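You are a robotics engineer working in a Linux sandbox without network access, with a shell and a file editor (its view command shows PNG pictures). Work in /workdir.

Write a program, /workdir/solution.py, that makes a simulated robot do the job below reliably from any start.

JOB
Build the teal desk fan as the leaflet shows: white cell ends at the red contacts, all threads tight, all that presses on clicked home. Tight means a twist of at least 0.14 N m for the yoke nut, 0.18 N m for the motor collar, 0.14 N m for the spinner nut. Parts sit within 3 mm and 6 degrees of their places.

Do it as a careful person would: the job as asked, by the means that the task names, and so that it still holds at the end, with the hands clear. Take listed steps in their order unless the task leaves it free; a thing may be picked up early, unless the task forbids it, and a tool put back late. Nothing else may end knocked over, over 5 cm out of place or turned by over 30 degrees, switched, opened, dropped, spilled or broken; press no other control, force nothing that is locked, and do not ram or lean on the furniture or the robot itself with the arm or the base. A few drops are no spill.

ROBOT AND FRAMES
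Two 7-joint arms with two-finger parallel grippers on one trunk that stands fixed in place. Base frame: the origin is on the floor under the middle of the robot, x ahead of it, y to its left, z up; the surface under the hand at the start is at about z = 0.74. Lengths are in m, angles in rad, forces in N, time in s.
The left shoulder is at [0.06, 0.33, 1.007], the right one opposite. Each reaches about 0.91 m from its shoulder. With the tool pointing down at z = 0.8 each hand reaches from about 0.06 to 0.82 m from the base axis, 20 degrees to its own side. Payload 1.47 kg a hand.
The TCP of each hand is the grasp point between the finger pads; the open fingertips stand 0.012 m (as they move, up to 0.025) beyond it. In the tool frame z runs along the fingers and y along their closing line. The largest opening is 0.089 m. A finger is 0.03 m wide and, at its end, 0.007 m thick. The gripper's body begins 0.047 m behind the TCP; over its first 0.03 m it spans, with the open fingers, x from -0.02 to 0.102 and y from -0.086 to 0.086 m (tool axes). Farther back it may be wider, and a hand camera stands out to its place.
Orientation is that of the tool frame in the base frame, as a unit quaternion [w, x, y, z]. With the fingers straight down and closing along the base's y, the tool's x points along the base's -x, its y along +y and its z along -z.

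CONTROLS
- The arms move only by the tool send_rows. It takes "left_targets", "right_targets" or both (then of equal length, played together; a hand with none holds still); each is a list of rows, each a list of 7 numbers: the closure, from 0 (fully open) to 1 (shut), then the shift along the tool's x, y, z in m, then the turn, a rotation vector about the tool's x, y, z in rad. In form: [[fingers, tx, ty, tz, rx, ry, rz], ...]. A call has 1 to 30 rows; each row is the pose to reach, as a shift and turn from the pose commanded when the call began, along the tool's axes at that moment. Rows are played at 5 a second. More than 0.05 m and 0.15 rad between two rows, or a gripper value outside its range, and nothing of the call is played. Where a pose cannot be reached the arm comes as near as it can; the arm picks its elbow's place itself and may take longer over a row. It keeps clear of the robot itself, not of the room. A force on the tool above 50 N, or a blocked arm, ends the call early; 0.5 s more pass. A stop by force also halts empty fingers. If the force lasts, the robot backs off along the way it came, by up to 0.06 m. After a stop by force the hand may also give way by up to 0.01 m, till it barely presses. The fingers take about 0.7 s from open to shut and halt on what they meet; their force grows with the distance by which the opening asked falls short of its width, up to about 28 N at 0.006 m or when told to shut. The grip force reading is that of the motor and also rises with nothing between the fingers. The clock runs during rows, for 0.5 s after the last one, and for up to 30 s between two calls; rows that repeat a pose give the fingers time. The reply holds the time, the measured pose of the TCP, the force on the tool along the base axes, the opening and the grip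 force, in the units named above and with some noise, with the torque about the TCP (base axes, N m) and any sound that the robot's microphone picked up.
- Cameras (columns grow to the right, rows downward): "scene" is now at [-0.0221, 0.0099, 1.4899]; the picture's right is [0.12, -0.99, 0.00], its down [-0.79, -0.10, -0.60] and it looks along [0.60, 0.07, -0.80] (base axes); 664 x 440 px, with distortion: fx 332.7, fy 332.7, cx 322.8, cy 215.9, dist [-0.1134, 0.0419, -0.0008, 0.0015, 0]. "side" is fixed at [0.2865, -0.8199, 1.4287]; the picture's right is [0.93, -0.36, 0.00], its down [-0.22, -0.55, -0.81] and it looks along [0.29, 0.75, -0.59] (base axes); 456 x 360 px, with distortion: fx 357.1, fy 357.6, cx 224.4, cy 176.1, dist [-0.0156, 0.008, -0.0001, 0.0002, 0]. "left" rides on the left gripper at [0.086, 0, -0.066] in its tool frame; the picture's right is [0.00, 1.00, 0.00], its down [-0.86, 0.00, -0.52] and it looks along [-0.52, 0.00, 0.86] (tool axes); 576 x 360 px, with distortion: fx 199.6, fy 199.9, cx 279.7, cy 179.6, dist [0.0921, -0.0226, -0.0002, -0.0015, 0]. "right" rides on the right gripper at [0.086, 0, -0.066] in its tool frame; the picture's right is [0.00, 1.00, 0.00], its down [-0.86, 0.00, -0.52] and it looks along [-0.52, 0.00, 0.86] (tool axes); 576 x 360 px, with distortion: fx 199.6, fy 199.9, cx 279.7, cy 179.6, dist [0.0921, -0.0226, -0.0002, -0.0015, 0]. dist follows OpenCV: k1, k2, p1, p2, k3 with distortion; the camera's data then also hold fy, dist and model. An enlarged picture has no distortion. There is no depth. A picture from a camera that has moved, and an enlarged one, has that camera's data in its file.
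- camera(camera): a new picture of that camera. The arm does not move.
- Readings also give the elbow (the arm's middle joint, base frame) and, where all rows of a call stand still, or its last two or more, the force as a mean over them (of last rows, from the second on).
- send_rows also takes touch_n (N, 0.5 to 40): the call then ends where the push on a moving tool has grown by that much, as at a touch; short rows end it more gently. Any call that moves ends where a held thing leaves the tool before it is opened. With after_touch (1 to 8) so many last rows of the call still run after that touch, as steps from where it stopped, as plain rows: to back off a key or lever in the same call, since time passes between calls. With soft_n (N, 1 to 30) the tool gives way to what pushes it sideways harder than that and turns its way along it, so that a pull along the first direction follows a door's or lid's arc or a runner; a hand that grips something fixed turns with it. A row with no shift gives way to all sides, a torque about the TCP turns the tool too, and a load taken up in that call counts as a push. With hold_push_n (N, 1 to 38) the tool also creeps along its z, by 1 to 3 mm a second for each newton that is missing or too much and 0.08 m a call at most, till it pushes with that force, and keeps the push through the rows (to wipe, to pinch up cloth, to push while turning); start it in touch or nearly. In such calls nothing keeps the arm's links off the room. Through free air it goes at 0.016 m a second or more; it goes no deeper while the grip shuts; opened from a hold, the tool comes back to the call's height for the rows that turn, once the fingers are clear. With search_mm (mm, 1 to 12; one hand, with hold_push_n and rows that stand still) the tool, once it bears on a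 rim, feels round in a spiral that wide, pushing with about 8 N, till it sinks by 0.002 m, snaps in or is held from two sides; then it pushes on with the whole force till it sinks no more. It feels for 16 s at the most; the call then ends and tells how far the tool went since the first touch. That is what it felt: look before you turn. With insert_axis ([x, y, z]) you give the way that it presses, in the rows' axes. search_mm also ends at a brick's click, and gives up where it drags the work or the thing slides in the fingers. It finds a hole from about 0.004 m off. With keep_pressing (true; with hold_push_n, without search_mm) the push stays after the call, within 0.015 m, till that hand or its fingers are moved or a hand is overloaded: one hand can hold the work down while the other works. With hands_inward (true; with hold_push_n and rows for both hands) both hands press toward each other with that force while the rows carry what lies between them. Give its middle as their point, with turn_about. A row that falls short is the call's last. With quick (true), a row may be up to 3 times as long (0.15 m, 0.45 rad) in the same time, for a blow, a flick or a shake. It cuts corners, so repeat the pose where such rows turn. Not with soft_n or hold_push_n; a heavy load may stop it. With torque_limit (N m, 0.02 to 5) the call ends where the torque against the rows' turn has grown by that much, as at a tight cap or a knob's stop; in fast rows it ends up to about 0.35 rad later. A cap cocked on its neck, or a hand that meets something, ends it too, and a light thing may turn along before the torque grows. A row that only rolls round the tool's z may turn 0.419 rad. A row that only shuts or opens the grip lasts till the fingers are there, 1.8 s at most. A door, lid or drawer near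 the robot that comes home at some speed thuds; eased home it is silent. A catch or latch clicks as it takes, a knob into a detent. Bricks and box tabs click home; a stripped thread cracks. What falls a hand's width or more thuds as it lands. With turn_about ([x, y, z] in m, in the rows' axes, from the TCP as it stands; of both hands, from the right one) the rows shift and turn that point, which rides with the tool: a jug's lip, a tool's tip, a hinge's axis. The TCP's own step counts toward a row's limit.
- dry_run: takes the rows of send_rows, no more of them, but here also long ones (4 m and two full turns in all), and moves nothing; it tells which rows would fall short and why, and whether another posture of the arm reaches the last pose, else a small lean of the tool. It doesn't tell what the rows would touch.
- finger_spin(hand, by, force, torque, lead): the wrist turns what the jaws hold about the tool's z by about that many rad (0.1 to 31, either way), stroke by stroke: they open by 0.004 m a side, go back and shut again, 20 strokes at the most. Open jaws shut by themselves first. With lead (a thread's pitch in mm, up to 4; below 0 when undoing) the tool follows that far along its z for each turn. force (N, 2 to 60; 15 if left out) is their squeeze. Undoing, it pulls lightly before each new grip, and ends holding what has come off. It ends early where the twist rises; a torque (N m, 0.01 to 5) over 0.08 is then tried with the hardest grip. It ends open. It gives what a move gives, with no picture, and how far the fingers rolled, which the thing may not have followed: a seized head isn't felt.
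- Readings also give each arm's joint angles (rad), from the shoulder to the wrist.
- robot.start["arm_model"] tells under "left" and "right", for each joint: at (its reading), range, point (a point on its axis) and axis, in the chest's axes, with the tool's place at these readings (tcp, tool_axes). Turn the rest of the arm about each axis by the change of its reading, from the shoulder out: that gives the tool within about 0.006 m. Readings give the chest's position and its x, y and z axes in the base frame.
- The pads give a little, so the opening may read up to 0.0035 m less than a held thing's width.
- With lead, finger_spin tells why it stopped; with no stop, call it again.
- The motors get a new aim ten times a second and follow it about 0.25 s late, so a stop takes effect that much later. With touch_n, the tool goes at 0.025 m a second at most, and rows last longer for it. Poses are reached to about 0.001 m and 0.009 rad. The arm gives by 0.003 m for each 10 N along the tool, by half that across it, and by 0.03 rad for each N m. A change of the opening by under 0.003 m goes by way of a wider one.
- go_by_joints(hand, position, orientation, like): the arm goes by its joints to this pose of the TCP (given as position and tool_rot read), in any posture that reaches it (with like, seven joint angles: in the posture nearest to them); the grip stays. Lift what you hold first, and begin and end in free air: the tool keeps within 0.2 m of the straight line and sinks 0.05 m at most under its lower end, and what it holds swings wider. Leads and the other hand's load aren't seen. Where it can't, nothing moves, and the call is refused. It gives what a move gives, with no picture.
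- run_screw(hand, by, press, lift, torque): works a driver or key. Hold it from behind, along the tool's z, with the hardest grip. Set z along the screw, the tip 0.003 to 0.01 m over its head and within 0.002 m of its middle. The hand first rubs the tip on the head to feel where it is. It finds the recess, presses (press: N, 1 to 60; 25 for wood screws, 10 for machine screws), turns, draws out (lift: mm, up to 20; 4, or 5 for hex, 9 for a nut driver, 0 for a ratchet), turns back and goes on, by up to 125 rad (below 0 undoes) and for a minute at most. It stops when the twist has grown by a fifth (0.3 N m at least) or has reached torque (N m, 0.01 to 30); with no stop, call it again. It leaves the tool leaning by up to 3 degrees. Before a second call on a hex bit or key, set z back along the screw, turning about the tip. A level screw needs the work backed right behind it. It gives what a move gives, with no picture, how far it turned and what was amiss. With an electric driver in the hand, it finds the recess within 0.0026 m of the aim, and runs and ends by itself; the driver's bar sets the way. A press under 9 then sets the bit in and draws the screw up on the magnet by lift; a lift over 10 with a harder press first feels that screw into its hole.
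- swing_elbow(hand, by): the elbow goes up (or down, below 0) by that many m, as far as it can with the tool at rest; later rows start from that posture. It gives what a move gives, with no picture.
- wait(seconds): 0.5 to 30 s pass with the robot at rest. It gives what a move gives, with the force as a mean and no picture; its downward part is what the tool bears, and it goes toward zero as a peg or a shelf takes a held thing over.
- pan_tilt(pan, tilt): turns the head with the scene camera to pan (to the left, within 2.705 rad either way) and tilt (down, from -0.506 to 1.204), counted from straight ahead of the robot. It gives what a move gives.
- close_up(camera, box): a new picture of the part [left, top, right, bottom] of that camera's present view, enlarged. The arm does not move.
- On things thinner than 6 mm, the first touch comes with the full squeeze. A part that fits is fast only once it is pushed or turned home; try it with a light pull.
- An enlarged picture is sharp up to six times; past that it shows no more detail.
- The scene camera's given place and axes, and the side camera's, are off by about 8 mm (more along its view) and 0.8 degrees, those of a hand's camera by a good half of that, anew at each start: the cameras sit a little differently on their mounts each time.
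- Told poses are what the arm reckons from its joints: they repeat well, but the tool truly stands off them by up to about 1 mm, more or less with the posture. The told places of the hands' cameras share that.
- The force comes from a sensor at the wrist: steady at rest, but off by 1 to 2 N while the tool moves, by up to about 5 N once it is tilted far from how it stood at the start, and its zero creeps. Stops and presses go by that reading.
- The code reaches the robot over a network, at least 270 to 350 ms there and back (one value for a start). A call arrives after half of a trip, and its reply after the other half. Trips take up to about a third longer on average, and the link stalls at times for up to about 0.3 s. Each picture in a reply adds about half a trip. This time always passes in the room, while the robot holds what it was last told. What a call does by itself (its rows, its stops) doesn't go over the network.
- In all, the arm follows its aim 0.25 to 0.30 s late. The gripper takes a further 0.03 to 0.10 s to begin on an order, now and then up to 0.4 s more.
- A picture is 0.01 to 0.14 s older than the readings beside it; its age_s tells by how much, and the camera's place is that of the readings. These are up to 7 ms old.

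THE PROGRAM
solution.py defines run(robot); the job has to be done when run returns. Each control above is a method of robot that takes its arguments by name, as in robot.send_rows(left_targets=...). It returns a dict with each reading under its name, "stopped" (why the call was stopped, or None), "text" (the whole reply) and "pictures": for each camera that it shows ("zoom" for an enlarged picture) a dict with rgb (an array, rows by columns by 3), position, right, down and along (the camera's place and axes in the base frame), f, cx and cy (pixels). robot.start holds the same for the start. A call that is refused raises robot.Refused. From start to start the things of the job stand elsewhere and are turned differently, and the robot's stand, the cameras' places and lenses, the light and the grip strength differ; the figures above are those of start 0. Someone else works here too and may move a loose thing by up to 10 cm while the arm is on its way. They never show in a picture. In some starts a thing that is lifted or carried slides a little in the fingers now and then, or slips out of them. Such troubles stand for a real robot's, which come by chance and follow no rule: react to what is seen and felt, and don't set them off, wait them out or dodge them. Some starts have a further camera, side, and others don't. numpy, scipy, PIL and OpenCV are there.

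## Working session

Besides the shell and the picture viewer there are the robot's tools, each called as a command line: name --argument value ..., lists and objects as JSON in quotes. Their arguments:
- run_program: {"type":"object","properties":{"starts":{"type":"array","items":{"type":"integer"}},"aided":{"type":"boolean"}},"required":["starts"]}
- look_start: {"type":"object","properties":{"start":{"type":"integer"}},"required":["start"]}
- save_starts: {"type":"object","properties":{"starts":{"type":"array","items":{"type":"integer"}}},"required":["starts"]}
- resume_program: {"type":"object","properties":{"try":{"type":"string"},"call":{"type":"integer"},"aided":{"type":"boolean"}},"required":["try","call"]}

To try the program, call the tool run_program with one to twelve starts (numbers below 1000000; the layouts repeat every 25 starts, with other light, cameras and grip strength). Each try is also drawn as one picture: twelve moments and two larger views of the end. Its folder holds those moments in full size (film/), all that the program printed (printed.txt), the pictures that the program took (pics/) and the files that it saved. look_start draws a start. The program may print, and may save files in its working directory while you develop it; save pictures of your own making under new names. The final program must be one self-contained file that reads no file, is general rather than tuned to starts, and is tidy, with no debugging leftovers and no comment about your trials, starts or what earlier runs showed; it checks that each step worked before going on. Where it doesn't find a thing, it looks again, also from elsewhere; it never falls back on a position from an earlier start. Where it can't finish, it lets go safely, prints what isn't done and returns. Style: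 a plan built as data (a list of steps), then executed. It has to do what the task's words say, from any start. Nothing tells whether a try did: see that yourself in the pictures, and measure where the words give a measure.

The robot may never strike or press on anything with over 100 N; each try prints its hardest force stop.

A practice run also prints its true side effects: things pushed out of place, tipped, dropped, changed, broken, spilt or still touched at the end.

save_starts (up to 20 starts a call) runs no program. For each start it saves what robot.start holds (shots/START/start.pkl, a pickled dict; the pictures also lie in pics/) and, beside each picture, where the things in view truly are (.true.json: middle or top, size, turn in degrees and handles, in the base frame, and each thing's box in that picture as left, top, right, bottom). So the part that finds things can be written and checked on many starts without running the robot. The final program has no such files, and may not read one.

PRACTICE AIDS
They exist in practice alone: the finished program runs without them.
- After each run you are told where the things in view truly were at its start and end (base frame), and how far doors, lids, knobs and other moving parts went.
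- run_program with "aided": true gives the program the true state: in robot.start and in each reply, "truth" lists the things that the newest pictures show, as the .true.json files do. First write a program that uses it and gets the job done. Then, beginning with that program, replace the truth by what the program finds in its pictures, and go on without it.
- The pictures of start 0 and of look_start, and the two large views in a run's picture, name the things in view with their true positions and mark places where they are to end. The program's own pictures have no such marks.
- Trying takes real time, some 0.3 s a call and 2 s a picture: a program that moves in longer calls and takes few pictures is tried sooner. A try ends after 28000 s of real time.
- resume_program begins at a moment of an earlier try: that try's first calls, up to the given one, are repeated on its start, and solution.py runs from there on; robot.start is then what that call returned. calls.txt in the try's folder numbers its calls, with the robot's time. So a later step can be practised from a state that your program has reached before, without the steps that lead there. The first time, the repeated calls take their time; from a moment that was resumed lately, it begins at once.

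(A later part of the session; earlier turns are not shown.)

```bash
cd /workdir/src; cat world.py eyes.py arm.py
```

```text
# --------------------------------------------------------------------------
# What is where, and how much room the hands have
# --------------------------------------------------------------------------

STOCK = dict(base=BASE, shell=SHELL, drum=DRUM, grille=GRILLE, yoke=YOKE, impeller=IMPELLER,
             cell1=CELL, cell2=CELL, rack=RACK, board=BOARD, collar=COLLAR, motor=MOTOR, spinner=SPINNER,
             nut=NUT, knob1=KNOB, knob2=KNOB, cap=CAP, weight1=WEIGHT, weight2=WEIGHT, clip1=CLIP, clip2=CLIP)
FAR = 0.04


@dataclass(eq=False)
class Part:
    name: str
    shape: Shape
    pose: np.ndarray = None
    doubt: float = 0.0
    fitted: bool = False
    pixel: np.ndarray = None
    last_seen: np.ndarray = None
    aslant: bool = False
    unsure: bool = False
    sought: bool = False

    def lose(self, near=None):
        self.last_seen = self.middle if near is None else near
        self.pose = self.pixel = None
        self.fitted = self.aslant = self.sought = False

    @property
    def middle(self):
        return apply(self.pose, self.shape.middle)


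def bounds(shape, T, margin=0.0):
    """The corners of a box round a shape."""
    low, high = shape.corners.min(0) - margin, shape.corners.max(0) + margin
    return apply(T, list(itertools.product(*zip(low, high))))


class World:
    def __init__(self):
        self.parts = {name: Part(name, shape) for name, shape in STOCK.items()}
        self.leaflet = Part("leaflet", LEAFLET, doubt=0.015)
        self.bench = None

    def standing(self, but=()):
        """Everything whose place is known."""
        return [part for part in (self.leaflet, *self.parts.values()) if part.pose is not None and part not in but]

    def loose(self):
        return [part for part in self.standing() if not part.fitted and part.shape not in (LEAFLET, RACK)]

    def fan(self):
        return [part for part in self.standing() if part.fitted]

    def move_fan(self, part, T):
        """Notes that the fan stands so that this part of it is at T."""
        change = T @ inv(part.pose)
        for other in self.fan():
            other.pose = change @ other.pose

    def on_rack(self, T):
        """Whether a cell at T overlaps the rack."""
        rack = self.parts["rack"].pose
        axis = apply(T, [(x * MM, 0, 0) for x in (-22, 0, 22)])
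        return rack is not None and np.all(np.abs(apply(inv(rack), axis)[:, :2]) < RACK.corners.max(0)[:2], 1).any()

    def places(self, step):
        """A grid over the part of the bench on which things may lie."""
        xy = np.mgrid[-0.39:0.37:step, -0.58:0.58:step].reshape(2, -1).T
        return apply(self.bench, np.c_[xy, np.zeros(len(xy))])

    def gaps(self, T, boxes, but=(), mirrored=False):
        """How far boxes (in the frame T) are from each thing that is near."""
        back, near = inv(T), {}
        parts = self.standing(but)
        fold = (lambda points: np.c_[points[:, 0], np.abs(points[:, 1]), points[:, 2]]) if mirrored else np.asarray
        rough = box_distance(boxes, fold(apply(back, [part.middle for part in parts])))
        for part, distance in zip(parts, rough):
            if distance < part.shape.radius + FAR:
                near[part] = box_distance(boxes, fold(apply(back @ part.pose, part.shape.cloud))).min() - part.doubt
        return near

    def room(self, arm, T, gap, but=(), load=None, joints=None):
        """The room round a hand at T, with its arm and what it carries, by thing; None stands for the furniture."""
        near = self.gaps(T, hand_boxes(round(gap, 3)), but, mirrored=True)
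        joints = arm.solve(T) if joints is None else joints
        if joints is None:
            return {None: -1.0}
        _, elbow, wrist = arm.links(joints)
        limb, outline = np.linspace(elbow, wrist, 6), hand_corners(T, gap)
        walls = [(BENCH.corners.max(0)[:2] - apply(inv(self.bench), points)[:, :2]).min() - thick
                 for points, thick in ((outline, 0.0), (limb, 0.065))]
        near[None] = min(*walls, limb[:, 2].min() - TABLE_Z - 0.07, outline[:, 2].min() - TABLE_Z + 2 * MM)
        for part in self.standing(but):
            if np.linalg.norm(limb - part.middle, axis=1).min() < part.shape.radius + 0.1:
                cloud = apply(part.pose, part.shape.cloud[::3])
                near[part] = min(near.get(part, FAR), np.linalg.norm(cloud - limb[:, None], axis=2).min() - 0.065)
        if load is not None:
            shape, hold = load
            box = np.array([[shape.corners.min(0), shape.corners.max(0)]])
            for part, distance in self.gaps(T @ hold, box, but).items():
                near[part] = min(near.get(part, FAR), distance)
            near[None] = min(near[None], bounds(shape, T @ hold)[:, 2].min() - TABLE_Z)
        return near

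    def least_room(self, *arguments, **options):
        return min(FAR, *self.room(*arguments, **options).values())

    def free_floor(self, places, but=()):
        """For each place on the bench, how far the nearest thing or edge is."""
        free = (BENCH.corners.max(0)[:2] - np.abs(apply(inv(self.bench), places)[:, :2])).min(1)
        for part in self.standing(but):
            tree = cKDTree(apply(part.pose, part.shape.cloud)[:, :2])
            free = np.minimum(free, tree.query(places[:, :2])[0] - part.doubt)
        return free


# --------------------------------------------------------------------------
# Looking: the survey of the bench, close looks, and the hand cameras' mounts
# --------------------------------------------------------------------------

LIKELY = 0.55
AGREED = 0.5
MOUNT_SPREAD = (5 * MM, 5 * MM, 8 * MM, 0.012, 0.012, 0.012)


class Eyes:
    def __init__(self, robot, world):
        self.robot, self.world = robot, world
        self.scene = Camera(robot, "scene")
        self.survey_view, self.landmarks = None, []

    def find_bench(self):
        """Finds the leaflet and, by it, the bench."""
        self.robot.pan_tilt(pan=0.0, tilt=0.9)
        picture = self.scene.photo()
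        start = search(LEAFLET, picture, grid((0.85, 0, TABLE_Z), 0.25, 0.01), yaws=(-0.05, 0, 0.05), keep=1)[0]
        self.world.leaflet.pose = fit(LEAFLET, [picture], start, on_level(LEAFLET), 0.02).pose
        picture.screen(LEAFLET, self.world.leaflet.pose)
        places = grid(apply(self.world.leaflet.pose, (-0.22, 0, 0)), 0.1, 0.01)
        start = search(BENCH, picture, places, yaws=(-0.02, 0, 0.02), keep=1)[0]
        self.world.bench = fit(BENCH, [picture], start, on_level(BENCH), 0.02).pose

    def check_leaflet(self):
        """Measures the leaflet's place anew, with what has been learnt about the scene camera."""
        leaflet = self.world.leaflet
        picture = self.scene.photo(bounds(LEAFLET, leaflet.pose, 0.03))
        sight = fit(LEAFLET, [picture], leaflet.pose, on_level(LEAFLET), 0.015)
        trace("leaflet", "", sight.agreement, sight.values * 1000, sight, picture, LEAFLET)
        leaflet.pose, leaflet.doubt = sight.pose, 3 * MM

    def overview(self):
        """The whole bench as the scene camera shows it."""
        corners = [[(x + i, y + k, z) for i in (0, 0.42) for k in (0, 0.42) for z in (0, 0.03)]
                   for x in (-0.42, -0.02) for y in (-0.6, -0.21, 0.18)]
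        tiles = [self.scene.enlarge(apply(self.world.bench, tile)) for tile in corners]
        return Picture(mosaic(tiles), self.scene.correction, self.scene.cast)

    def survey(self):
        """Looks over the whole bench for all parts."""
        picture = self.survey_view = self.overview()
        self.sort_out(picture, list(self.world.parts.values()), self.world.places, 0.012)
        for part in self.world.standing([self.world.leaflet]):
            part.pixel = picture.project(part.middle)

    def candidates(self, part, picture, places):
        """What could be a lost part in a picture, in any way that it may lie, best first."""
        for other in self.world.standing():
            picture.screen(other.shape, other.pose)
        sights = [sight for rest in rests(part.shape) for sight in sightings(part.shape, picture, places, rest, 3)]
        return sorted(sights, key=lambda sight: -sight.score)

    def sort_out(self, picture, wanted, places, doubt):
        """Gives the wanted parts the likeliest of what the picture shows, the large ones first."""
        picture.screen(LEAFLET, self.world.leaflet.pose)
        large = [part for part in wanted if part.shape.radius > 0.05 or part.shape in (CELL, RACK)]
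        for group in [[part] for part in large] + [[part for part in wanted if part not in large]]:
            seen = {shape: sightings(shape, picture, places(1.5 * coarseness(shape)), keep=2 + 4 * (len(group) > 1))
                    for shape in {part.shape for part in group}}
            while group:
                rated = [(score(part.shape, picture, sight), part, sight) for part in group for sight in seen[part.shape]]
                value, part, sight = max(rated, key=lambda item: item[0], default=(0, None, None))
                if value < (0.4 if part and part.shape is CELL else LIKELY):
                    break
                part.pose, part.doubt = sight.pose, doubt
                picture.screen(part.shape, part.pose)
                group = [other for other in group if other is not part]
                trace("seen", part.name, value, sight, picture, part.shape)
        for part in wanted:
            if part.shape is CELL and part.pose is not None and self.world.on_rack(part.pose):
                ray = picture.camera[:3, 3] - part.middle
                part.pose, part.aslant = shifted(part.pose, ray * RACK_FLOOR / ray[2]), True

    def settle(self, part, T, doubt=0.0):
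        """Notes a well measured pose, and corrects by it what only the scene camera has seen."""
        moved = part.pose is None or norm(T[:2, 3] - part.pose[:2, 3]) > 2 * part.doubt + 5 * MM
        part.pose, part.doubt = T, doubt
        pixel, part.pixel = part.pixel, None
        if pixel is None or moved:
            return
        self.landmarks.append((pixel, part.middle))
        pixels, points = (np.array(x) for x in zip(*self.landmarks))
        view = self.survey_view

        def misses(x):
            seen = view.pixels(apply(inv(view.told @ nudge(x)), points))
            return np.r_[(seen - pixels).ravel() / 1.5, x / (0.008, 0.008, 0.012, 0.014, 0.014, 0.014)]

        self.scene.correction = nudge(least_squares(misses, np.zeros(6), loss="soft_l1", x_scale=0.01).x)
        view.camera = view.told @ self.scene.correction
        for other in self.world.standing():
            if other.pixel is not None:
                ray = view.camera[:3, :3] @ np.r_[(other.pixel - view.centre) / view.f, 1]
                middle = view.camera[:3, 3] + ray * (other.middle[2] - view.camera[2, 3]) / ray[2]
                other.pose = shifted(other.pose, middle - other.middle)
                other.doubt = min(other.doubt, 2 * MM + 0.02 * np.linalg.norm(points - middle, axis=1).min())

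    def among_others(self, part, picture):
        """The picture, with the well known things near a part noted in it."""
        view = copy.copy(picture)
        view.screens, view.taken, view.clues = list(picture.screens), picture.taken.copy(), {}
        for other in self.world.standing([part]):
            if other.doubt < 5 * MM and other.shape is not RACK and norm(other.middle - part.middle) < 0.25:
                view.screen(other.shape, other.pose)
        return view

    def spot(self, part, picture, radius, any_way=False):
        """Finds a loose part within radius of where it is thought to lie."""
        view, shape = self.among_others(part, picture), part.shape
        centre = np.r_[part.middle[:2], TABLE_Z]
        places = grid(centre, radius, 1.5 * coarseness(shape))
        ways = rests(shape) if any_way else [shifted(part.pose, -centre)]
        poses = [T for rest in ways for T in search(shape, view, places, rest, keep=2 + 2 * (radius > 0.04))]
        sight = max((polish(shape, view, T) for T in poses), key=lambda result: result.score)
        trace("spot", part.name, sight.score, sight, view, shape)
        return sight

    def locate(self, part, picture):
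        """Fits a fitted part's place on its level, where the other parts of the fan may hide it."""
        view, shape = copy.copy(picture), part.shape
        view.screens, view.taken = list(picture.screens), picture.taken.copy()
        for other in self.world.fan():
            if other is not part:
                view.screen(other.shape, other.pose)
        sight = fit_widely(shape, view, part.pose, on_level(shape, 2 * MM, 0.025))
        if sight.agreement < AGREED:
            wider = fit_widely(shape, view, part.pose, on_level(shape, 4 * MM, 0.07))
            sight = max(sight, fit_widely(shape, view, wider.pose, on_level(shape, MM, 0.01)), key=lambda one: one.agreement)
        if sight.doubt[5] > 0.008:
            sight.pose[:3, :3] = part.pose[:3, :3]
        trace("locate", part.name, sight.agreement, sight.share, twist(inv(part.pose) @ sight.pose) * 1000, sight.doubt[5] * 1000, sight, view, shape)
        return sight

    def find_fan(self):
        """Finds the fan with the scene camera."""
        shell = self.world.parts["shell"]
        part = shell if shell.fitted else self.world.parts["base"]
        picture, centre = self.overview(), np.r_[part.middle[:2], TABLE_Z]
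        for other in self.world.loose():
            picture.screen(other.shape, other.pose)
        places = grid(centre, 0.12, 1.5 * coarseness(part.shape))
        poses = search(part.shape, picture, places, shifted(part.pose, -centre), np.linspace(-0.6, 0.6, 9), 4)
        sight = max((polish(part.shape, picture, T) for T in poses), key=lambda result: result.score)
        trace("fan", part.name, sight.score, twist(inv(part.pose) @ sight.pose) * 1000, sight, picture, part.shape)
        if sight.score > 0.4:
            self.world.move_fan(part, sight.pose)

    def triangulate(self, part, pictures):
        """Fits the height and slant of a part, too, from pictures taken at different places."""
        views, shape = [self.among_others(part, picture) for picture in pictures], part.shape
        frame = part.pose @ pose(shape.middle)
        spread = (0.01, 0.01, 0.01, 0.0 if shape is CELL else 0.2, 0.2, 0.2 if shape.period else 0.0)
        ray = views[0].camera[:3, 3] - part.middle
        starts = [shifted(frame @ pose(rotvec=(0, pitch, 0)) @ pose(-shape.middle), ray / ray[2] * rise)
                  for pitch in (-0.2, 0, 0.2) for rise in (-6 * MM, 0, 6 * MM)]
        sight = max((fit(shape, views, T, spread, 3 * MM, T @ pose(shape.middle)) for T in starts),
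                    key=lambda result: result.agreement)
        trace("triangulate", part.name, sight.agreement, sight.pose[:3, 3] * 1000, tilt_of(sight.pose), sight, views[0], shape)
        return sight

    def glance(self, arm, picture, but=()):
        """Improves the places of the parts that only the scene camera has seen so far."""
        for part in self.world.standing(but):
            in_view = picture.shows(picture.project(bounds(part.shape, part.pose))).all()
            if part.pixel is not None and in_view and picture.grain(part.middle) < 1.3 * MM:
                sight = self.spot(part, picture, 1.5 * part.doubt + 4 * MM)
                if sight.score > 0.7 and sight.share > 0.8:
                    self.settle(part, sight.pose, 1.5 * MM)

    def calibrate(self, arm, part, pictures):
        """Works out how a hand's camera sits from pictures of one part taken from several sides."""
        sights = [self.spot(part, picture, 0.04) for picture in pictures]
        views = [(picture, sight) for picture, sight in zip(pictures, sights) if sight.score > 0.45]
        if len(views) < 3:
            raise Trouble(f"the {arm.side} hand's camera does not show the {part.name}")
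        start = views[0][1].pose
        marks = bounds(part.shape, np.eye(4))
        spread = np.array([*on_level(part.shape), *MOUNT_SPREAD])

        def placing(x):
            return [inv(picture.told @ nudge(x[6:])) @ start @ nudge(x[:6]) for picture, _ in views]

        def misses(x):
            return np.concatenate([x] + [(picture.pixels(apply(place, marks)) - picture.project(apply(sight.pose, marks))).ravel() / 8
                                         for (picture, sight), place in zip(views, placing(x * spread))])

        rough = least_squares(misses, np.zeros(12), loss="soft_l1").x * spread
        pictures = [picture for picture, _ in views]
        sight_line = np.mean([apply(place, part.shape.middle) for place in placing(rough)], 0)
        guesses = [rough + np.r_[np.zeros(6), sight_line / norm(sight_line) * depth * MM, 0, 0, 0] for depth in range(-12, 13, 3)]
        for _ in range(2):
            results = [(adjust(part.shape, pictures, lambda x: placing(guess + x), spread, 2.5 * MM), guess) for guess in guesses]
            result, guess = max(results, key=lambda item: item[0].agreement)
            agreement, values = result.agreement, guess + result.values
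            guesses = [values]
        trace("calibrate", arm.side, agreement, values[6:] * 1000)
        if agreement < 0.4:
            raise Trouble(f"the pictures of the {part.name} do not agree with each other")
        arm.camera.correction, arm.calibrated = nudge(values[6:]), True
        self.settle(part, start @ nudge(values[:6]))


# --------------------------------------------------------------------------
# The arms: kinematics, the hand's bulk, moves and cameras
# --------------------------------------------------------------------------

OPEN = 0.0889
DOWN = np.diag([1.0, -1.0, -1.0, 1.0])
UPPER_ARM, FOREARM, WRIST = (0.0525, 0.293), (-0.0775, 0.3425), (-0.076, 0.2469)
STRETCH = 0.6465
ROLL_LIMIT = 2.9


class Trouble(Exception):
    """Something did not go as planned; the step is looked at afresh."""


def fingertip(gap):
    """How far the fingertips stand beyond the TCP."""
    return math.sqrt(0.055 ** 2 - (0.035465 - (OPEN - gap) / 2) ** 2) - 0.030039


def tool_down(x, y, z, yaw=0.0, lean=0.0):
    """A tool pose with the camera on the side of yaw, and the fingers leaning that way."""
    return flat(x, y, z, yaw) @ pose(rotvec=(0, -lean, 0)) @ DOWN


def heading_of(T):
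    """The side on which a tool's camera is."""
    return math.atan2(T[0, 1], -T[1, 1])


def lean_of(T):
    return math.atan2(T[2, 0], -T[2, 2])


def backed(T, distance):
    return T @ pose((0, 0, -distance))


@functools.lru_cache(maxsize=None)
def hand_boxes(gap):
    """Lowest and highest corners of boxes that hold the half of the hand on the tool's +y side."""
    pad, tip = gap / 2 / MM, fingertip(gap) / MM
    fingers = [(-15.5, pad, tip - deep, 15.5, pad + thick, tip - shallow)
               for shallow, deep, thick in ((0, 6, 8), (6, 14, 11), (14, 26, 16), (26, 40, 23), (40, 75, 36))]
    body = [(-20, 0, -80, 20, pad + 41, -47), (-40, 0, -160, 40, 60, -77),
            (60, 0, -95, 106, 26, -47), (0, 0, -160, 112, 28, -80), (-48, 0, -260, 48, 48, -150)]
    return np.array(fingers + body).reshape(-1, 2, 3) * MM


def hand_corners(T, gap):
    corners = np.array([box[pick, [0, 1, 2]] for box in hand_boxes(round(gap, 3))
                        for pick in itertools.product((0, 1), repeat=3)])
    return apply(T, np.vstack([corners, corners * [1, -1, 1]]))


def box_distance(boxes, points):
    """For each point its distance from the nearest box; below 0 inside."""
    beyond = np.maximum(boxes[:, 0] - points[:, None], points[:, None] - boxes[:, 1])
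    return (np.linalg.norm(np.maximum(beyond, 0), axis=2) + np.minimum(beyond.max(2), 0)).min(1)


@functools.lru_cache(maxsize=None)
def fingers_shape(gap):
    """The fingers as the hand's camera sees them."""
    return Shape(360, *(Solid(oblong(32, (high[1] - low[1]) / MM, 0, k * (high[1] + low[1]) / 2 / MM),
                              low[2] / MM, high[2] / MM) for low, high in hand_boxes(gap)[:5] for k in BOTH))


class Camera:
    """One of the robot's cameras, with what has been learnt about how it sits."""

    def __init__(self, robot, name):
        self.robot, self.name = robot, name
        self.lens = robot.start["pictures"][name]
        self.cast = colour_cast(self.lens["rgb"])
        self.place = Picture(self.lens).told
        self.correction = np.eye(4)
        self.size = np.array(self.lens["rgb"].shape[1::-1])

    def box(self, points):
        """The part of the present view that holds the points."""
        local = apply(inv(self.place @ self.correction), points)
        xy = np.clip(local[:, :2] / np.maximum(local[:, 2:], 0.01), -1.5, 1.5)
        square = np.sum(xy ** 2, 1, keepdims=True)
        k1, k2 = self.lens.get("dist", (0, 0))[:2]
        pixels = self.lens["f"] * xy * (1 + k1 * square + k2 * square ** 2) + [self.lens["cx"], self.lens["cy"]]
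        half = np.clip(np.ptp(np.clip(pixels, 0, self.size), axis=0) / 2, self.size / 12, self.size / 2)
        middle = np.clip((np.clip(pixels, 0, self.size).min(0) + np.clip(pixels, 0, self.size).max(0)) / 2,
                         half, self.size - half)
        return [int(x) for x in (*(middle - half), *(middle + half))]

    def enlarge(self, points=None):
        box = [0, 0, *map(int, self.size)] if points is None else self.box(points)
        return self.robot.close_up(camera=self.name, box=box)["pictures"]["zoom"]

    def photo(self, points=None):
        picture = Picture(self.enlarge(points), self.correction, self.cast)
        self.place = picture.told
        return picture


class Arm:
    """An arm that is kept with its elbow up, and what its hand holds."""

    def __init__(self, robot, side):
        self.robot, self.side = robot, side
        self.sign = 1 if side == "left" else -1
        self.shoulder = np.array([0.06, 0.33 * self.sign, 1.007])
        self.rest = tool_down(0.27, 0.33 * self.sign, 1.22)
        self.camera = Camera(robot, side)
        self.mount, self.sounds = np.eye(4), []
        place = self.camera.place
        self.note(robot.start)
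        self.mount = inv(self.pose) @ place
        self.aim, self.closure = self.pose, 0.0
        self.calibrated = False
        self.held, self.hold, self.width = None, None, 0.0
        self.free_force, self.free_torque = self.force, self.torque

    def tare(self):
        """Notes what the wrist reads in free air, and starts to listen afresh."""
        self.free_force, self.free_torque, self.sounds = self.force, self.torque, []

    @property
    def push(self):
        """How hard the tool presses down."""
        return self.force[2] - self.free_force[2]

    @property
    def twist(self):
        """How hard the tool twists clockwise, seen from above."""
        return self.torque[2] - self.free_torque[2]

    @property
    def clicked(self):
        return self.sounds[-1:] == ["snap"]

    @property
    def eased(self):
        """The aim that takes the push off the tool."""
        return raised(self.aim, (self.pose - self.aim)[2, 3])

    def solve(self, T):
        """The joint angles for a tool pose, or None if it is out of comfortable reach."""
        upper, fore = math.hypot(*UPPER_ARM), math.hypot(*FOREARM)
        z, tcp = T[:3, 2], T[:3, 3] - self.shoulder
        front = np.cross(z, np.cross(UP, tcp))
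        forward = front = front / norm(front)
        for _ in range(12):
            wrist = tcp - WRIST[1] * z + WRIST[0] * forward
            span = min(norm(wrist), STRETCH)
            if not 0.16 < norm(wrist) < STRETCH + 0.03 or norm(wrist[:2]) < 0.07:
                return None
            azimuth, lean = math.atan2(wrist[1], wrist[0]), math.atan2(norm(wrist[:2]), wrist[2])
            q2 = lean - math.acos((upper ** 2 + span ** 2 - fore ** 2) / (2 * upper * span)) - math.atan2(*UPPER_ARM)
            q24 = lean + math.acos((fore ** 2 + span ** 2 - upper ** 2) / (2 * fore * span)) - math.atan2(*FOREARM)
            along = np.array([math.cos(azimuth) * math.sin(q24), math.sin(azimuth) * math.sin(q24), math.cos(q24)])
            before, forward = forward, along - (along @ z) * z + 1e-3 * math.copysign(1, along @ front) * front
            forward = forward / math.copysign(norm(forward), forward @ front)
            if norm(forward - before) < 2e-3:
                break
        else:
            return None
        hinge, across = np.cross(forward, z), np.array([-math.sin(azimuth), math.cos(azimuth), 0])
        q5 = math.atan2(np.cross(across, hinge) @ along, across @ hinge)
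        q6 = math.atan2(along @ forward, along @ z)
        q7 = math.atan2(-T[:3, 1] @ forward, T[:3, 0] @ forward)
        if span == STRETCH or abs(q7) > ROLL_LIMIT or q24 - q2 > 3.1 or q6 < -1.5 or abs(q2) > 1.9:
            return None
        return np.array([azimuth, q2, 0, q24 - q2, q5, q6, q7]) * [-self.sign, 1, 1, 1, -self.sign, 1, -self.sign]

    def links(self, joints):
        """The tool pose for joint angles, and the places of the elbow and the wrist."""
        rolls = [flat(yaw=-self.sign * angle) for angle in joints[::2]]
        bends = [pose(rotvec=(0, angle, 0)) for angle in joints[1::2]]
        upper, fore, hand = (pose((ahead, 0, up)) for ahead, up in (UPPER_ARM, FOREARM, WRIST))
        elbow = pose(self.shoulder) @ rolls[0] @ bends[0] @ rolls[1] @ upper
        wrist = elbow @ bends[1] @ fore
        return wrist @ rolls[2] @ bends[2] @ hand @ rolls[3] @ flat(yaw=math.pi), elbow[:3, 3], wrist[:3, 3]

    def note(self, reply):
        w, *xyz = reply[self.side + "_tool_rot"]
        self.pose = pose(reply[self.side + "_position"], Rotation.from_quat([*xyz, w]).as_rotvec())
        self.camera.place = self.pose @ self.mount
        self.gap = reply[self.side + "_finger_gap"]
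        self.force = np.array(reply[self.side + "_wrist_force"])
        self.torque = np.array(reply[self.side + "_wrist_torque"])
        self.joints = np.array(reply[self.side + "_joint angles"])
        for line in reply.get("text", "").splitlines():
            if line.startswith("heard"):
                self.sounds += re.findall("snap|pop|crack", line)
        return reply

    def follow(self, *legs, step=0.045, roll=0.4, **options):
        """Moves in straight lines. A leg is a tool pose, or an opening of the fingers."""
        rows, last = [], np.zeros(6)
        for leg in legs:
            if np.isscalar(leg):
                self.closure = float(np.clip(1 - leg / OPEN, 0, 1))
                rows.append([self.closure, *last])
                continue
            goal = twist(inv(self.aim) @ leg)
            turn = roll if norm((goal - last)[:5]) < 1e-6 else min(roll, 0.14)
            count = math.ceil(max(norm((goal - last)[:3]) / step, norm((goal - last)[3:]) / turn, 1) - 1e-6)
            rows += [[self.closure, *(last + (goal - last) * (k + 1) / count)] for k in range(count)]
            last = goal
        rows = np.array(rows, float)
        reply = self.note(self.robot.send_rows(**{self.side + "_targets": rows.tolist()}, **options))
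        reached = twist(inv(self.aim) @ self.pose)
        if reply["stopped"]:
            way = np.linspace(np.vstack([np.zeros(6), rows[:-1, 1:]]), rows[:, 1:], 50).reshape(-1, 6)
            last = way[np.argmin(np.linalg.norm((way - reached) * (1, 1, 1, 0.05, 0.05, 0.05), axis=1))]
        self.aim = self.aim @ nudge(last)
        return reply

    def swing(self, T):
        """Goes to a tool pose by the joints, or in rows along the same way where the robot declines that."""
        x, y, z, w = Rotation.from_matrix(T[:3, :3]).as_quat()
        joints = self.solve(T)
        try:
            reply = self.note(self.robot.go_by_joints(
                hand=self.side, position=T[:3, 3].tolist(), orientation=[float(v) for v in (w, x, y, z)],
                like=joints.tolist()))
        except self.robot.Refused:
            trace("REFUSED", self.joints, joints)
            way = np.linspace(self.joints, joints, int(np.abs(joints - self.joints).max() / 0.3) + 2)
            for stop in [self.links(q)[0] for q in way[1:-1]] + [T]:
                reply = self.follow(stop)
                if reply["stopped"]:
                    break
            return reply
        self.aim = self.pose if reply["stopped"] else T
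        return reply

    def photo(self, points=None):
        picture = self.camera.photo(points)
        self.pose = picture.told @ inv(self.mount)
        picture.screen(fingers_shape(round(self.gap, 3)), self.pose)
        return picture
```

```bash
cd /workdir/src; cat detect.py picture.py
```

```text
# --------------------------------------------------------------------------
# Searching pictures for shapes by their colours and edges
# --------------------------------------------------------------------------

COLOURS = ("mat", "teal", "lime", "light", "grey", "dark", "purple", "orange", "red")
SLANTS = 8
UNKNOWN = 0.3


def chroma(rgb):
    logs = np.log(rgb + 8.0)
    return logs[..., 1] - logs[..., 0], logs[..., 2] - logs[..., 1]


def colour_cast(rgb):
    """How much too blue a camera shows the green mat."""
    green, blue = chroma(cv2.GaussianBlur(np.asarray(rgb, np.float32), (0, 0), 1.5))
    mat = (green > 0.4) & (blue < 0.05)
    return float(np.median((blue + 0.1 * green)[mat])) + 0.085 if mat.sum() > 500 else 0.0


def colour_maps(rgb, cast):
    green, blue = chroma(rgb)
    blue = blue - cast
    value = rgb[..., 1]
    usual = float(np.median(value[green > 0.2])) if np.mean(green > 0.2) > 0.02 else 90.0
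    nearby = cv2.resize(cv2.medianBlur(value[::6, ::6].astype(np.uint8), 11), value.shape[::-1])
    neutral = ramp(np.abs(green), 0.3, 0.14) * ramp(np.abs(blue), 0.35, 0.2)
    bluish = blue + 0.1 * green
    maps = dict(
        mat=np.maximum(ramp(green, 0.0, 0.15) * ramp(bluish, 0.04, -0.02), UNKNOWN),
        teal=ramp(green, 0.08, 0.25) * ramp(bluish, -0.06, -0.01),
        lime=ramp(green, 0.0, 0.1) * ramp(blue + 0.25 * green, 0.03, -0.06),
        light=neutral * ramp(value / usual, 0.7, 1.25),
        grey=neutral,
        dark=neutral * ramp(value / np.maximum(usual, nearby), 2.0, 1.1),
        purple=ramp(blue - green, 0.15, 0.45) * ramp(blue, 0.05, 0.2),
        orange=ramp(blue, -0.2, -0.4) * ramp(green, 0.15, 0.0),
        red=ramp(green, -0.05, -0.3) * ramp(np.abs(blue), 0.35, 0.2))
    return [maps[name] for name in COLOURS]


def edge_maps(rgb):
    root = cv2.GaussianBlur(np.sqrt(np.maximum(rgb, 0)), (0, 0), 0.7)
    across, down = (cv2.Sobel(root, cv2.CV_32F, *axis, scale=1 / 8) for axis in ((1, 0), (0, 1)))
    xx, xy, yy = (np.sum(a * b, 2) for a, b in ((across, across), (across, down), (down, down)))
    angles = np.arange(SLANTS) * math.pi / SLANTS
    slopes = [np.sqrt(np.maximum(s * s * xx - 2 * s * c * xy + c * c * yy, 0))
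              for s, c in zip(np.sin(angles).tolist(), np.cos(angles).tolist())]
    maps = []
    for k in range(SLANTS):
        strength = np.maximum(slopes[k] - slopes[k - SLANTS // 2], 0) ** 2
        maps.append(cv2.blur(cv2.dilate(strength / (strength + 0.04), np.ones((2, 2))), (2, 2), anchor=(0, 0)))
    return maps


def shrinkage(tolerance, grain):
    return 2 ** (max(0, round(2 * math.log2(tolerance / grain))) / 2)


def clues(picture, shrink):
    """Maps of how much each pixel looks like each colour and each slant of edge, at a coarser size."""
    if shrink not in picture.clues:
        small = cv2.resize(picture.rgb, None, fx=1 / shrink, fy=1 / shrink, interpolation=cv2.INTER_AREA)
        maps = colour_maps(cv2.GaussianBlur(small, (0, 0), 0.6), picture.cast) + edge_maps(small)
        picture.clues[shrink] = np.pad(np.array(maps, np.float32), ((0, 0), (1, 1), (1, 1)), constant_values=UNKNOWN), 0
    maps, known = picture.clues[shrink]
    if known != len(picture.screens):
        taken = np.pad(cv2.resize(picture.taken, (maps.shape[2] - 2, maps.shape[1] - 2), interpolation=cv2.INTER_AREA), 1)
        maps[:, taken > 0] = UNKNOWN
        picture.clues[shrink] = maps, len(picture.screens)
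    return maps


@functools.lru_cache(maxsize=4000)
def probes(shape, eye, tolerance):
    """Points on and round a shape as seen from an eye, what each should look like, and its weight."""
    eye, rng = shape.middle + np.array(eye), np.random.default_rng(0)
    spacing = max(1.5 * tolerance, shape.radius / 14)
    points, ways, out, trust = seen_edges(shape.solids, eye, spacing)
    rows = [np.c_[points, ways, np.full(len(trust), -1), np.outer(trust / trust.sum(), [1, 0, 0])]]
    patches = {}
    for solid in (solid for solid in shape.solids if solid.colour):
        skin, normals, flank = solid.skin(spacing)
        area = np.sum(normals * (eye - skin), 1) * ~(flank & solid.mirror) * np.where(flank, 0.6, 1.0)
        patches.setdefault(solid.colour, []).append(np.c_[skin + 0.1 * MM * normals, area][area > 0])
    sight = (points - eye) / np.linalg.norm(points - eye, axis=1, keepdims=True)
    aside = np.cross(ways, sight)
    aside *= (np.sign(np.sum(aside * out, 1)) / (np.linalg.norm(aside, axis=1) + 1e-9))[:, None]
    patches["mat"] = [np.c_[points + (2 * tolerance + MM) * aside + 2 * shape.radius * sight, trust]]
    for colour, patch in patches.items():
        patch = np.vstack(patch)
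        patch = patch[rng.permutation(len(patch))[:160]]
        patch = patch[~hidden_by(shape.solids, patch[:, :3], eye)][:60]
        if colour == "mat":
            patch[:, :3] += 2 * shape.radius * (eye - patch[:, :3]) / np.linalg.norm(eye - patch[:, :3], axis=1, keepdims=True)
        weight = patch[:, 3] / max(patch[:, 3].sum(), 1e-9) * len(patch) ** 0.5
        rows.append(np.c_[patch[:, :3], np.tile([0, 0, 0, COLOURS.index(colour)], (len(patch), 1)),
                          np.outer(weight, [0, 0, 1] if colour == "mat" else [0, 1, 0])])
    rows = np.vstack(rows)
    return rows[:, :3], rows[:, 3:6], rows[:, 6].astype(int), rows[:, 7:] / np.maximum(rows[:, 7:].sum(0), 1e-9)


def likeness(shape, picture, T, shifts, tolerance):
    """For the shape at T and each shift: how well its edges, its colours and the mat round it show."""
    middle, back = apply(T, shape.middle), inv(picture.camera)
    eye = apply(inv(T), picture.camera[:3, 3]) - shape.middle
    distance = 1.3 ** round(math.log(norm(eye), 1.3))
    eye = np.round(eye / norm(eye) * 8) / 8 * distance
    points, ways, layers, weights = probes(shape, tuple(eye), tolerance)
    shrink = shrinkage(tolerance, picture.grain(middle))
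    maps = clues(picture, shrink)
    points = apply(back @ T, points)
    way = picture.pixels(points + 1e-4 * ways @ (back @ T)[:3, :3].T) - picture.pixels(points)
    slant = np.rint(np.arctan2(way[:, 1], way[:, 0]) / math.pi * SLANTS).astype(int) % SLANTS
    layers = np.where(layers < 0, len(COLOURS) + slant, layers)
    shifts = (shifts @ back[:3, :3].T).astype(np.float32)
    x, y, z = (points[:, k].astype(np.float32) + shifts[:, k, None] for k in range(3))
    scale = np.float32(picture.f / shrink) / z
    centre = ((picture.centre + 0.5) / shrink + 1).tolist()
    columns = np.clip(x * scale + centre[0], 0, maps.shape[2] - 1).astype(np.int32)
    rows = np.clip(y * scale + centre[1], 0, maps.shape[1] - 1).astype(np.int32)
    return maps.ravel()[(layers * maps.shape[1] + rows) * maps.shape[2] + columns] @ weights


def merit(marks):
    edges, colours, mat = np.moveaxis(marks, -1, 0)
    return (edges + 0.02) ** 0.5 * (colours + 0.02) ** 0.5 * (0.5 + 0.5 * mat)


def coarseness(shape):
    return float(np.clip(shape.radius / 20, 1.25 * MM, 8 * MM))


def search(shape, picture, places, rest=np.eye(4), yaws=None, keep=3, tolerance=None):
    """The likeliest poses of a shape at the given places, best first. rest is how it lies at yaw 0."""
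    tolerance = tolerance or coarseness(shape)
    if yaws is None:
        period = shape.period if abs(rest[2, 2]) > 0.99 else 2 * math.pi
        yaws = np.linspace(0, period, max(1, round(period * shape.radius / tolerance / 2.5)), endpoint=False)
    found = []
    tiles = np.round((places[:, :2] - places[:, :2].mean(0)) / 0.16)
    for tile in np.unique(tiles, axis=0):
        batch = places[np.all(tiles == tile, 1)]
        centre = batch.mean(0)
        for yaw in yaws:
            T = flat(*centre, yaw) @ rest
            merits = merit(likeness(shape, picture, T, batch - centre, tolerance))
            for _ in range(keep):
                k = np.argmax(merits)
                found.append((merits[k], shifted(T, batch[k] - centre)))
                merits[np.linalg.norm(batch - batch[k], axis=1) < 4 * tolerance] = 0
    best = []
    for _, T in sorted(found, key=lambda item: -item[0]):
        near = [other for other in best if norm(apply(T, shape.middle) - apply(other, shape.middle)) < 6 * tolerance]
        apart = [abs(wrap(norm(rotvec(inv(other) @ T)), shape.period or 1e-6)) * shape.radius for other in near]
        if min(apart, default=1.0) > 6 * tolerance and (len(near) < 2 or len(places) == 1):
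            best.append(T)
        if len(best) == keep:
            break
    return best


def polish(shape, picture, T):
    """Fits a pose that a search has given, and scores it."""
    tolerance, spread = coarseness(shape), on_level(shape, T=T)
    if picture.grain(T[:3, 3]) < tolerance / 2:
        tolerance = max(tolerance / 2.5, 0.7 * MM)
        turns = np.linspace(-3, 3, 7) * 1.5 * tolerance / shape.radius if spread[5] else [0.0]
        middle = apply(T, shape.middle)
        T = search(shape, picture, grid(middle, 4 * tolerance, tolerance), shifted(T, -middle), turns, 1, tolerance)[0]
    result = fit(shape, [picture], T, spread, 2.5 * tolerance)
    if shape is DRUM and tilt_of(T) < 0.1:
        poses = search(shape.key, picture, result.pose[None, :3, 3], keep=5, tolerance=tolerance)
        turned = [fit(shape.key, [picture], T, on_level(shape, 0.5 * MM), 2 * tolerance) for T in poses]
        T = max(turned, key=lambda other: other.agreement).pose
        result = fit(shape, [picture], T, spread, tolerance)
    result.score = score(shape, picture, result)
    return result


def score(shape, picture, result):
    tolerance = max(coarseness(shape) / 2.5, 0.7 * MM, picture.grain(result.pose[:3, 3]))
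    marks = likeness(shape, picture, result.pose, np.zeros((1, 3)), tolerance)[0]
    return float(merit(np.r_[(marks[0] + result.agreement * result.share ** 0.5) / 2, marks[1:]]))


def promising(shape, picture, places, rest=np.eye(4)):
    """Those places at which the picture shows some edges and enough of the shape's main colour."""
    grain = picture.grain(places.mean(0))
    shrink = shrinkage(coarseness(shape), grain)
    maps = clues(picture, shrink)
    width = 1 + 2 * int(0.8 * shape.radius / grain / shrink)
    pixels = picture.project(places + apply(rest, shape.middle))
    worth = picture.shows(pixels)
    colour = maps[COLOURS.index("dark" if shape is BOARD else shape.solids[0].colour)]
    for layer, least in ((colour, 0.04), (maps[len(COLOURS):].max(0) ** 3, 0.04)):
        amount = cv2.blur(np.where(layer > UNKNOWN + 0.01, layer, 0), (width, width))
        columns, rows = np.clip((pixels + 0.5) / shrink + 1, 0, np.array(amount.shape[::-1]) - 1).astype(int).T
        worth &= amount[rows, columns] > least
    return places[worth]


def sightings(shape, picture, places, rest=np.eye(4), keep=4):
    """Scored fits of a shape at the most likely of the given places, best first."""
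    places = promising(shape, picture, places, rest)
    poses = search(shape, picture, places, rest, keep=keep) if len(places) else []
    return sorted((polish(shape, picture, T) for T in poses), key=lambda result: -result.score)


# --------------------------------------------------------------------------
# Pictures, and fitting shapes to their edges
# --------------------------------------------------------------------------

class Picture:
    """An enlarged picture (which has no distortion) with its camera."""

    def __init__(self, data, correction=np.eye(4), cast=0.0):
        self.rgb = np.asarray(data["rgb"], np.float32)
        self.smooth = cv2.GaussianBlur(self.rgb, (0, 0), 1.0)
        axes = np.array([data["right"], data["down"], data["along"]], float).T
        self.told = pose(data["position"], Rotation.from_matrix(axes).as_rotvec())
        self.camera = self.told @ correction
        self.cast = cast
        self.f, self.centre = float(data["f"]), np.array([data["cx"], data["cy"]], float)
        self.size = np.array(self.rgb.shape[1::-1])
        self.screens = []
        self.taken = np.zeros(self.rgb.shape[:2], np.uint8)
        self.clues = {}

    def pixels(self, points):
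        """Pixels of points given in the camera's frame."""
        return self.f * points[..., :2] / np.maximum(points[..., 2:], 1e-3) + self.centre

    def project(self, points):
        return self.pixels(apply(inv(self.camera), points))

    def shows(self, pixels, margin=0.0):
        return np.all((pixels >= margin) & (pixels <= self.size - 1 - margin), -1)

    def grain(self, point):
        """The size of a pixel at that point."""
        return float(apply(inv(self.camera), point)[2]) / self.f

    def screen(self, shape, T):
        """Notes a known thing, which hides what lies behind it and is nothing else."""
        self.screens.append((shape.solids, inv(T)))
        for solid in shape.solids:
            corners = apply(inv(self.camera) @ T, solid.corners)
            if corners[:, 2].min() > 5 * MM:
                cv2.fillConvexPoly(self.taken, cv2.convexHull(np.rint(self.pixels(corners)).astype(np.int32)), 1)

    def screened(self, points):
        hidden = np.zeros(len(points), bool)
        for solids, back in self.screens:
            doubt = ~hidden & (sample(self.taken, self.project(points)[None])[0] > 0 if len(points) else False)
            hidden[doubt] = hidden_by(solids, apply(back, points[doubt]), apply(back, self.camera[:3, 3]))
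        return hidden


def sample(image, pixels):
    places = pixels.astype(np.float32)
    return cv2.remap(image, places[..., 0], places[..., 1], cv2.INTER_LINEAR, borderMode=cv2.BORDER_REPLICATE)


def mosaic(tiles):
    """Joins enlarged pictures of one camera into one."""
    f = min(tile["f"] for tile in tiles)
    boxes = [(np.array([[0, 0], tile["rgb"].shape[1::-1]]) - [tile["cx"], tile["cy"]]) * f / tile["f"] for tile in tiles]
    low = np.min([box[0] for box in boxes], 0)
    size = tuple(int(x) for x in np.max([box[1] for box in boxes], 0) - low)
    total = np.zeros((size[1], size[0], 4), np.float32)
    for tile, box in zip(tiles, boxes):
        rows, columns = (np.minimum(np.arange(n), np.arange(n)[::-1]) for n in tile["rgb"].shape[:2])
        share = np.outer(np.minimum(rows, 20) + 0.01, np.minimum(columns, 20) + 0.01)[..., None]
        layer = np.concatenate([tile["rgb"] * share, share], 2).astype(np.float32)
        total += cv2.warpAffine(layer, np.c_[np.eye(2) * f / tile["f"], box[0] - low], size)
    return dict(tiles[0], rgb=total[..., :3] / np.maximum(total[..., 3:], 1e-9), f=f, cx=-low[0], cy=-low[1])


class EdgeView:
    """The edges of a shape that one picture should show, and where it does show them."""

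    STEP = 0.5
    NOISE = 2.0

    def __init__(self, shape, picture, to_camera):
        self.picture = picture
        self.grain = max(float(apply(to_camera, shape.middle)[2]), 0.03) / picture.f
        points, ways, out, trust = seen_edges(shape.solids, inv(to_camera)[:3, 3], max(4 * self.grain, 0.5 * MM))
        seen = picture.shows(picture.pixels(apply(to_camera, points)), 4)
        seen[seen] = ~picture.screened(apply(picture.camera @ to_camera, points[seen] + 0.3 * MM * out[seen]))
        self.points, self.ways, self.trust = points[seen], ways[seen], trust[seen]
        self.share = float(self.trust.sum() / max(trust.sum(), 1e-6))

    def steepness(self, to_camera, count):
        """How fast the colour changes across each edge, at count steps to either side."""
        self.at = self.picture.pixels(apply(to_camera, self.points))
        way = self.picture.pixels(apply(to_camera, self.points + 1e-4 * self.ways)) - self.at
        way /= np.linalg.norm(way, axis=1, keepdims=True) + 1e-12
        self.normals, self.found = way[:, ::-1] * [1, -1], self.at
        if not len(way):
            return np.zeros((0, 2 * count + 1))
        across = self.at[:, None] + np.arange(-count - 1, count + 2)[:, None] * self.STEP * self.normals[:, None]
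        profile = sum(sample(self.picture.smooth, across + k * way[:, None]) for k in (-3, -1.5, 0, 1.5, 3)) / 5
        return np.linalg.norm(profile[:, 2:] - profile[:, :-2], axis=2) / (2 * self.STEP)

    def match(self, to_camera, reach):
        """Looks across each edge, up to reach pixels, for the step in colour that belongs to it."""
        count = int(reach / self.STEP) + 1
        slope, offsets = self.steepness(to_camera, count + 1), np.arange(-count, count + 1) * self.STEP
        left, middle, right = slope[:, :-2], slope[:, 1:-1], slope[:, 2:]
        worth = np.where((middle >= left) & (middle > right) & (middle > self.NOISE), np.sqrt(middle), 0)
        best = np.argmax(worth * np.exp(-1.5 * (offsets / reach) ** 2), 1)
        a, b, c, worth = (x[np.arange(len(best)), best] for x in (left, middle, right, worth))
        offset = offsets[best] + self.STEP * np.clip(0.5 * (a - c) / np.minimum(a - 2 * b + c, -1e-6), -1, 1)
        self.found = self.at + offset[:, None] * self.normals
        self.weight = self.trust * ramp(worth ** 2, self.NOISE, 4 * self.NOISE)

    def misses(self, to_camera):
        return np.sum((self.picture.pixels(apply(to_camera, self.points)) - self.found) * self.normals, 1)

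    def support(self, to_camera):
        """How much of the edges the picture shows where they should be."""
        near = np.exp(-0.5 * (self.misses(to_camera) / max(1.0, 0.25 * MM / self.grain)) ** 2)
        return float(np.sum(np.minimum(2 * self.weight, self.trust) * near))


@dataclass
class Fit:
    values: np.ndarray
    doubt: np.ndarray
    agreement: float
    share: float
    views: list
    pose: np.ndarray = None
    score: float = 0.0


def adjust(shape, pictures, placing, spread, reach):
    """Finds the values for which placing(values), the shape's pose in each camera, fits the pictures."""
    free = np.flatnonzero(spread)
    values, stiffness = np.zeros(len(spread)), 1 / np.array(spread, float)[free] ** 2
    for k, fraction in enumerate((1, 0.8, 0.6, 0.45, 0.3, 0.2, 0, 0)):
        places = placing(values)
        if k in (0, 4):
            views = [EdgeView(shape, picture, place) for picture, place in zip(pictures, places)]
        moved = [placing(values + 1e-6 * np.eye(len(spread))[j]) for j in free]
        normal, pull = np.diag(stiffness), values[free] * stiffness
        for i, view in enumerate(views):
            span = max(2.0, max(fraction * reach, 0.35 * MM) / view.grain)
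            view.match(places[i], span)
            miss = view.misses(places[i])
            slopes = np.array([view.misses(other[i]) - miss for other in moved]).T / 1e-6
            weight = 0.3 * view.weight / (miss ** 2 + (span / 3) ** 2)
            normal, pull = normal + slopes.T @ (slopes * weight[:, None]), pull + slopes.T @ (weight * miss)
        values[free] -= np.linalg.solve(normal, pull)
    doubt = np.zeros(len(spread))
    doubt[free] = np.sqrt(np.diag(np.linalg.inv(normal)))
    support = sum(view.support(place) for view, place in zip(views, placing(values)))
    agreement = support / max(sum(view.trust.sum() for view in views), 1e-6)
    return Fit(values, doubt, float(agreement), max(view.share for view in views), views)


def fit(shape, pictures, T, spread, reach, frame=None):
    """Fits a pose, which may shift and turn by about spread along the axes of frame."""
    frame = pose(apply(T, shape.middle)) if frame is None else frame
    rest, cameras = inv(frame) @ T, [inv(picture.camera) @ frame for picture in pictures]
    result = adjust(shape, pictures, lambda x: [camera @ nudge(x) @ rest for camera in cameras], spread, reach)
    result.pose = frame @ nudge(result.values) @ rest
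    return result


TRIALS = np.vstack([np.zeros(6), qmc.Halton(6, seed=0).random(4000) * 2 - 1])


def fit_widely(shape, picture, T, spread, frame=None):
    """Tries poses all over three times the spread, and fits the best of them."""
    frame = pose(apply(T, shape.middle)) if frame is None else frame
    rest, camera = inv(frame) @ T, inv(picture.camera) @ frame
    view = EdgeView(shape, picture, camera @ rest)
    sizes = np.array(spread) * (1, 1, 1, *[shape.radius] * 3)
    trials = 3 * TRIALS[:, np.argsort(np.argsort(-sizes))] * spread
    count = int(3 * norm(sizes) / view.grain / view.STEP) + 1
    steep = np.sqrt(np.minimum(view.steepness(camera @ rest, count), 12 * view.NOISE))
    steep = maximum_filter1d(steep, 1 + 2 * int(0.2 * MM / view.grain / view.STEP), axis=1)
    slopes = np.array([view.misses(camera @ nudge(1e-6 * step) @ rest) for step in np.eye(6)]) / 1e-6
    moves = trials @ slopes / view.STEP
    merits = steep[np.arange(len(steep)), np.clip(np.rint(moves).astype(int) + count, 0, 2 * count)] @ view.trust
    best = fit(shape, [picture], T, spread, 1.5 * MM, frame)
    for _ in range(4):
        k = np.argmax(merits)
        other = fit(shape, [picture], frame @ nudge(trials[k]) @ rest, spread, MM, frame)
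        best = other if other.agreement > best.agreement + 0.02 else best
        merits[np.linalg.norm((trials - trials[k]) * (1, 1, 1, *[shape.radius] * 3), axis=1) < 1.5 * MM] = 0
    best.values = twist(inv(frame) @ best.pose @ inv(rest))
    return best


def on_level(shape, shift=20 * MM, turn=0.3, T=np.eye(4)):
    """The spread of a thing that rests on a level surface."""
    return (shift, shift, 0, 0, 0, turn if shape.period or abs(T[2, 2]) < 0.9 else 0)
```

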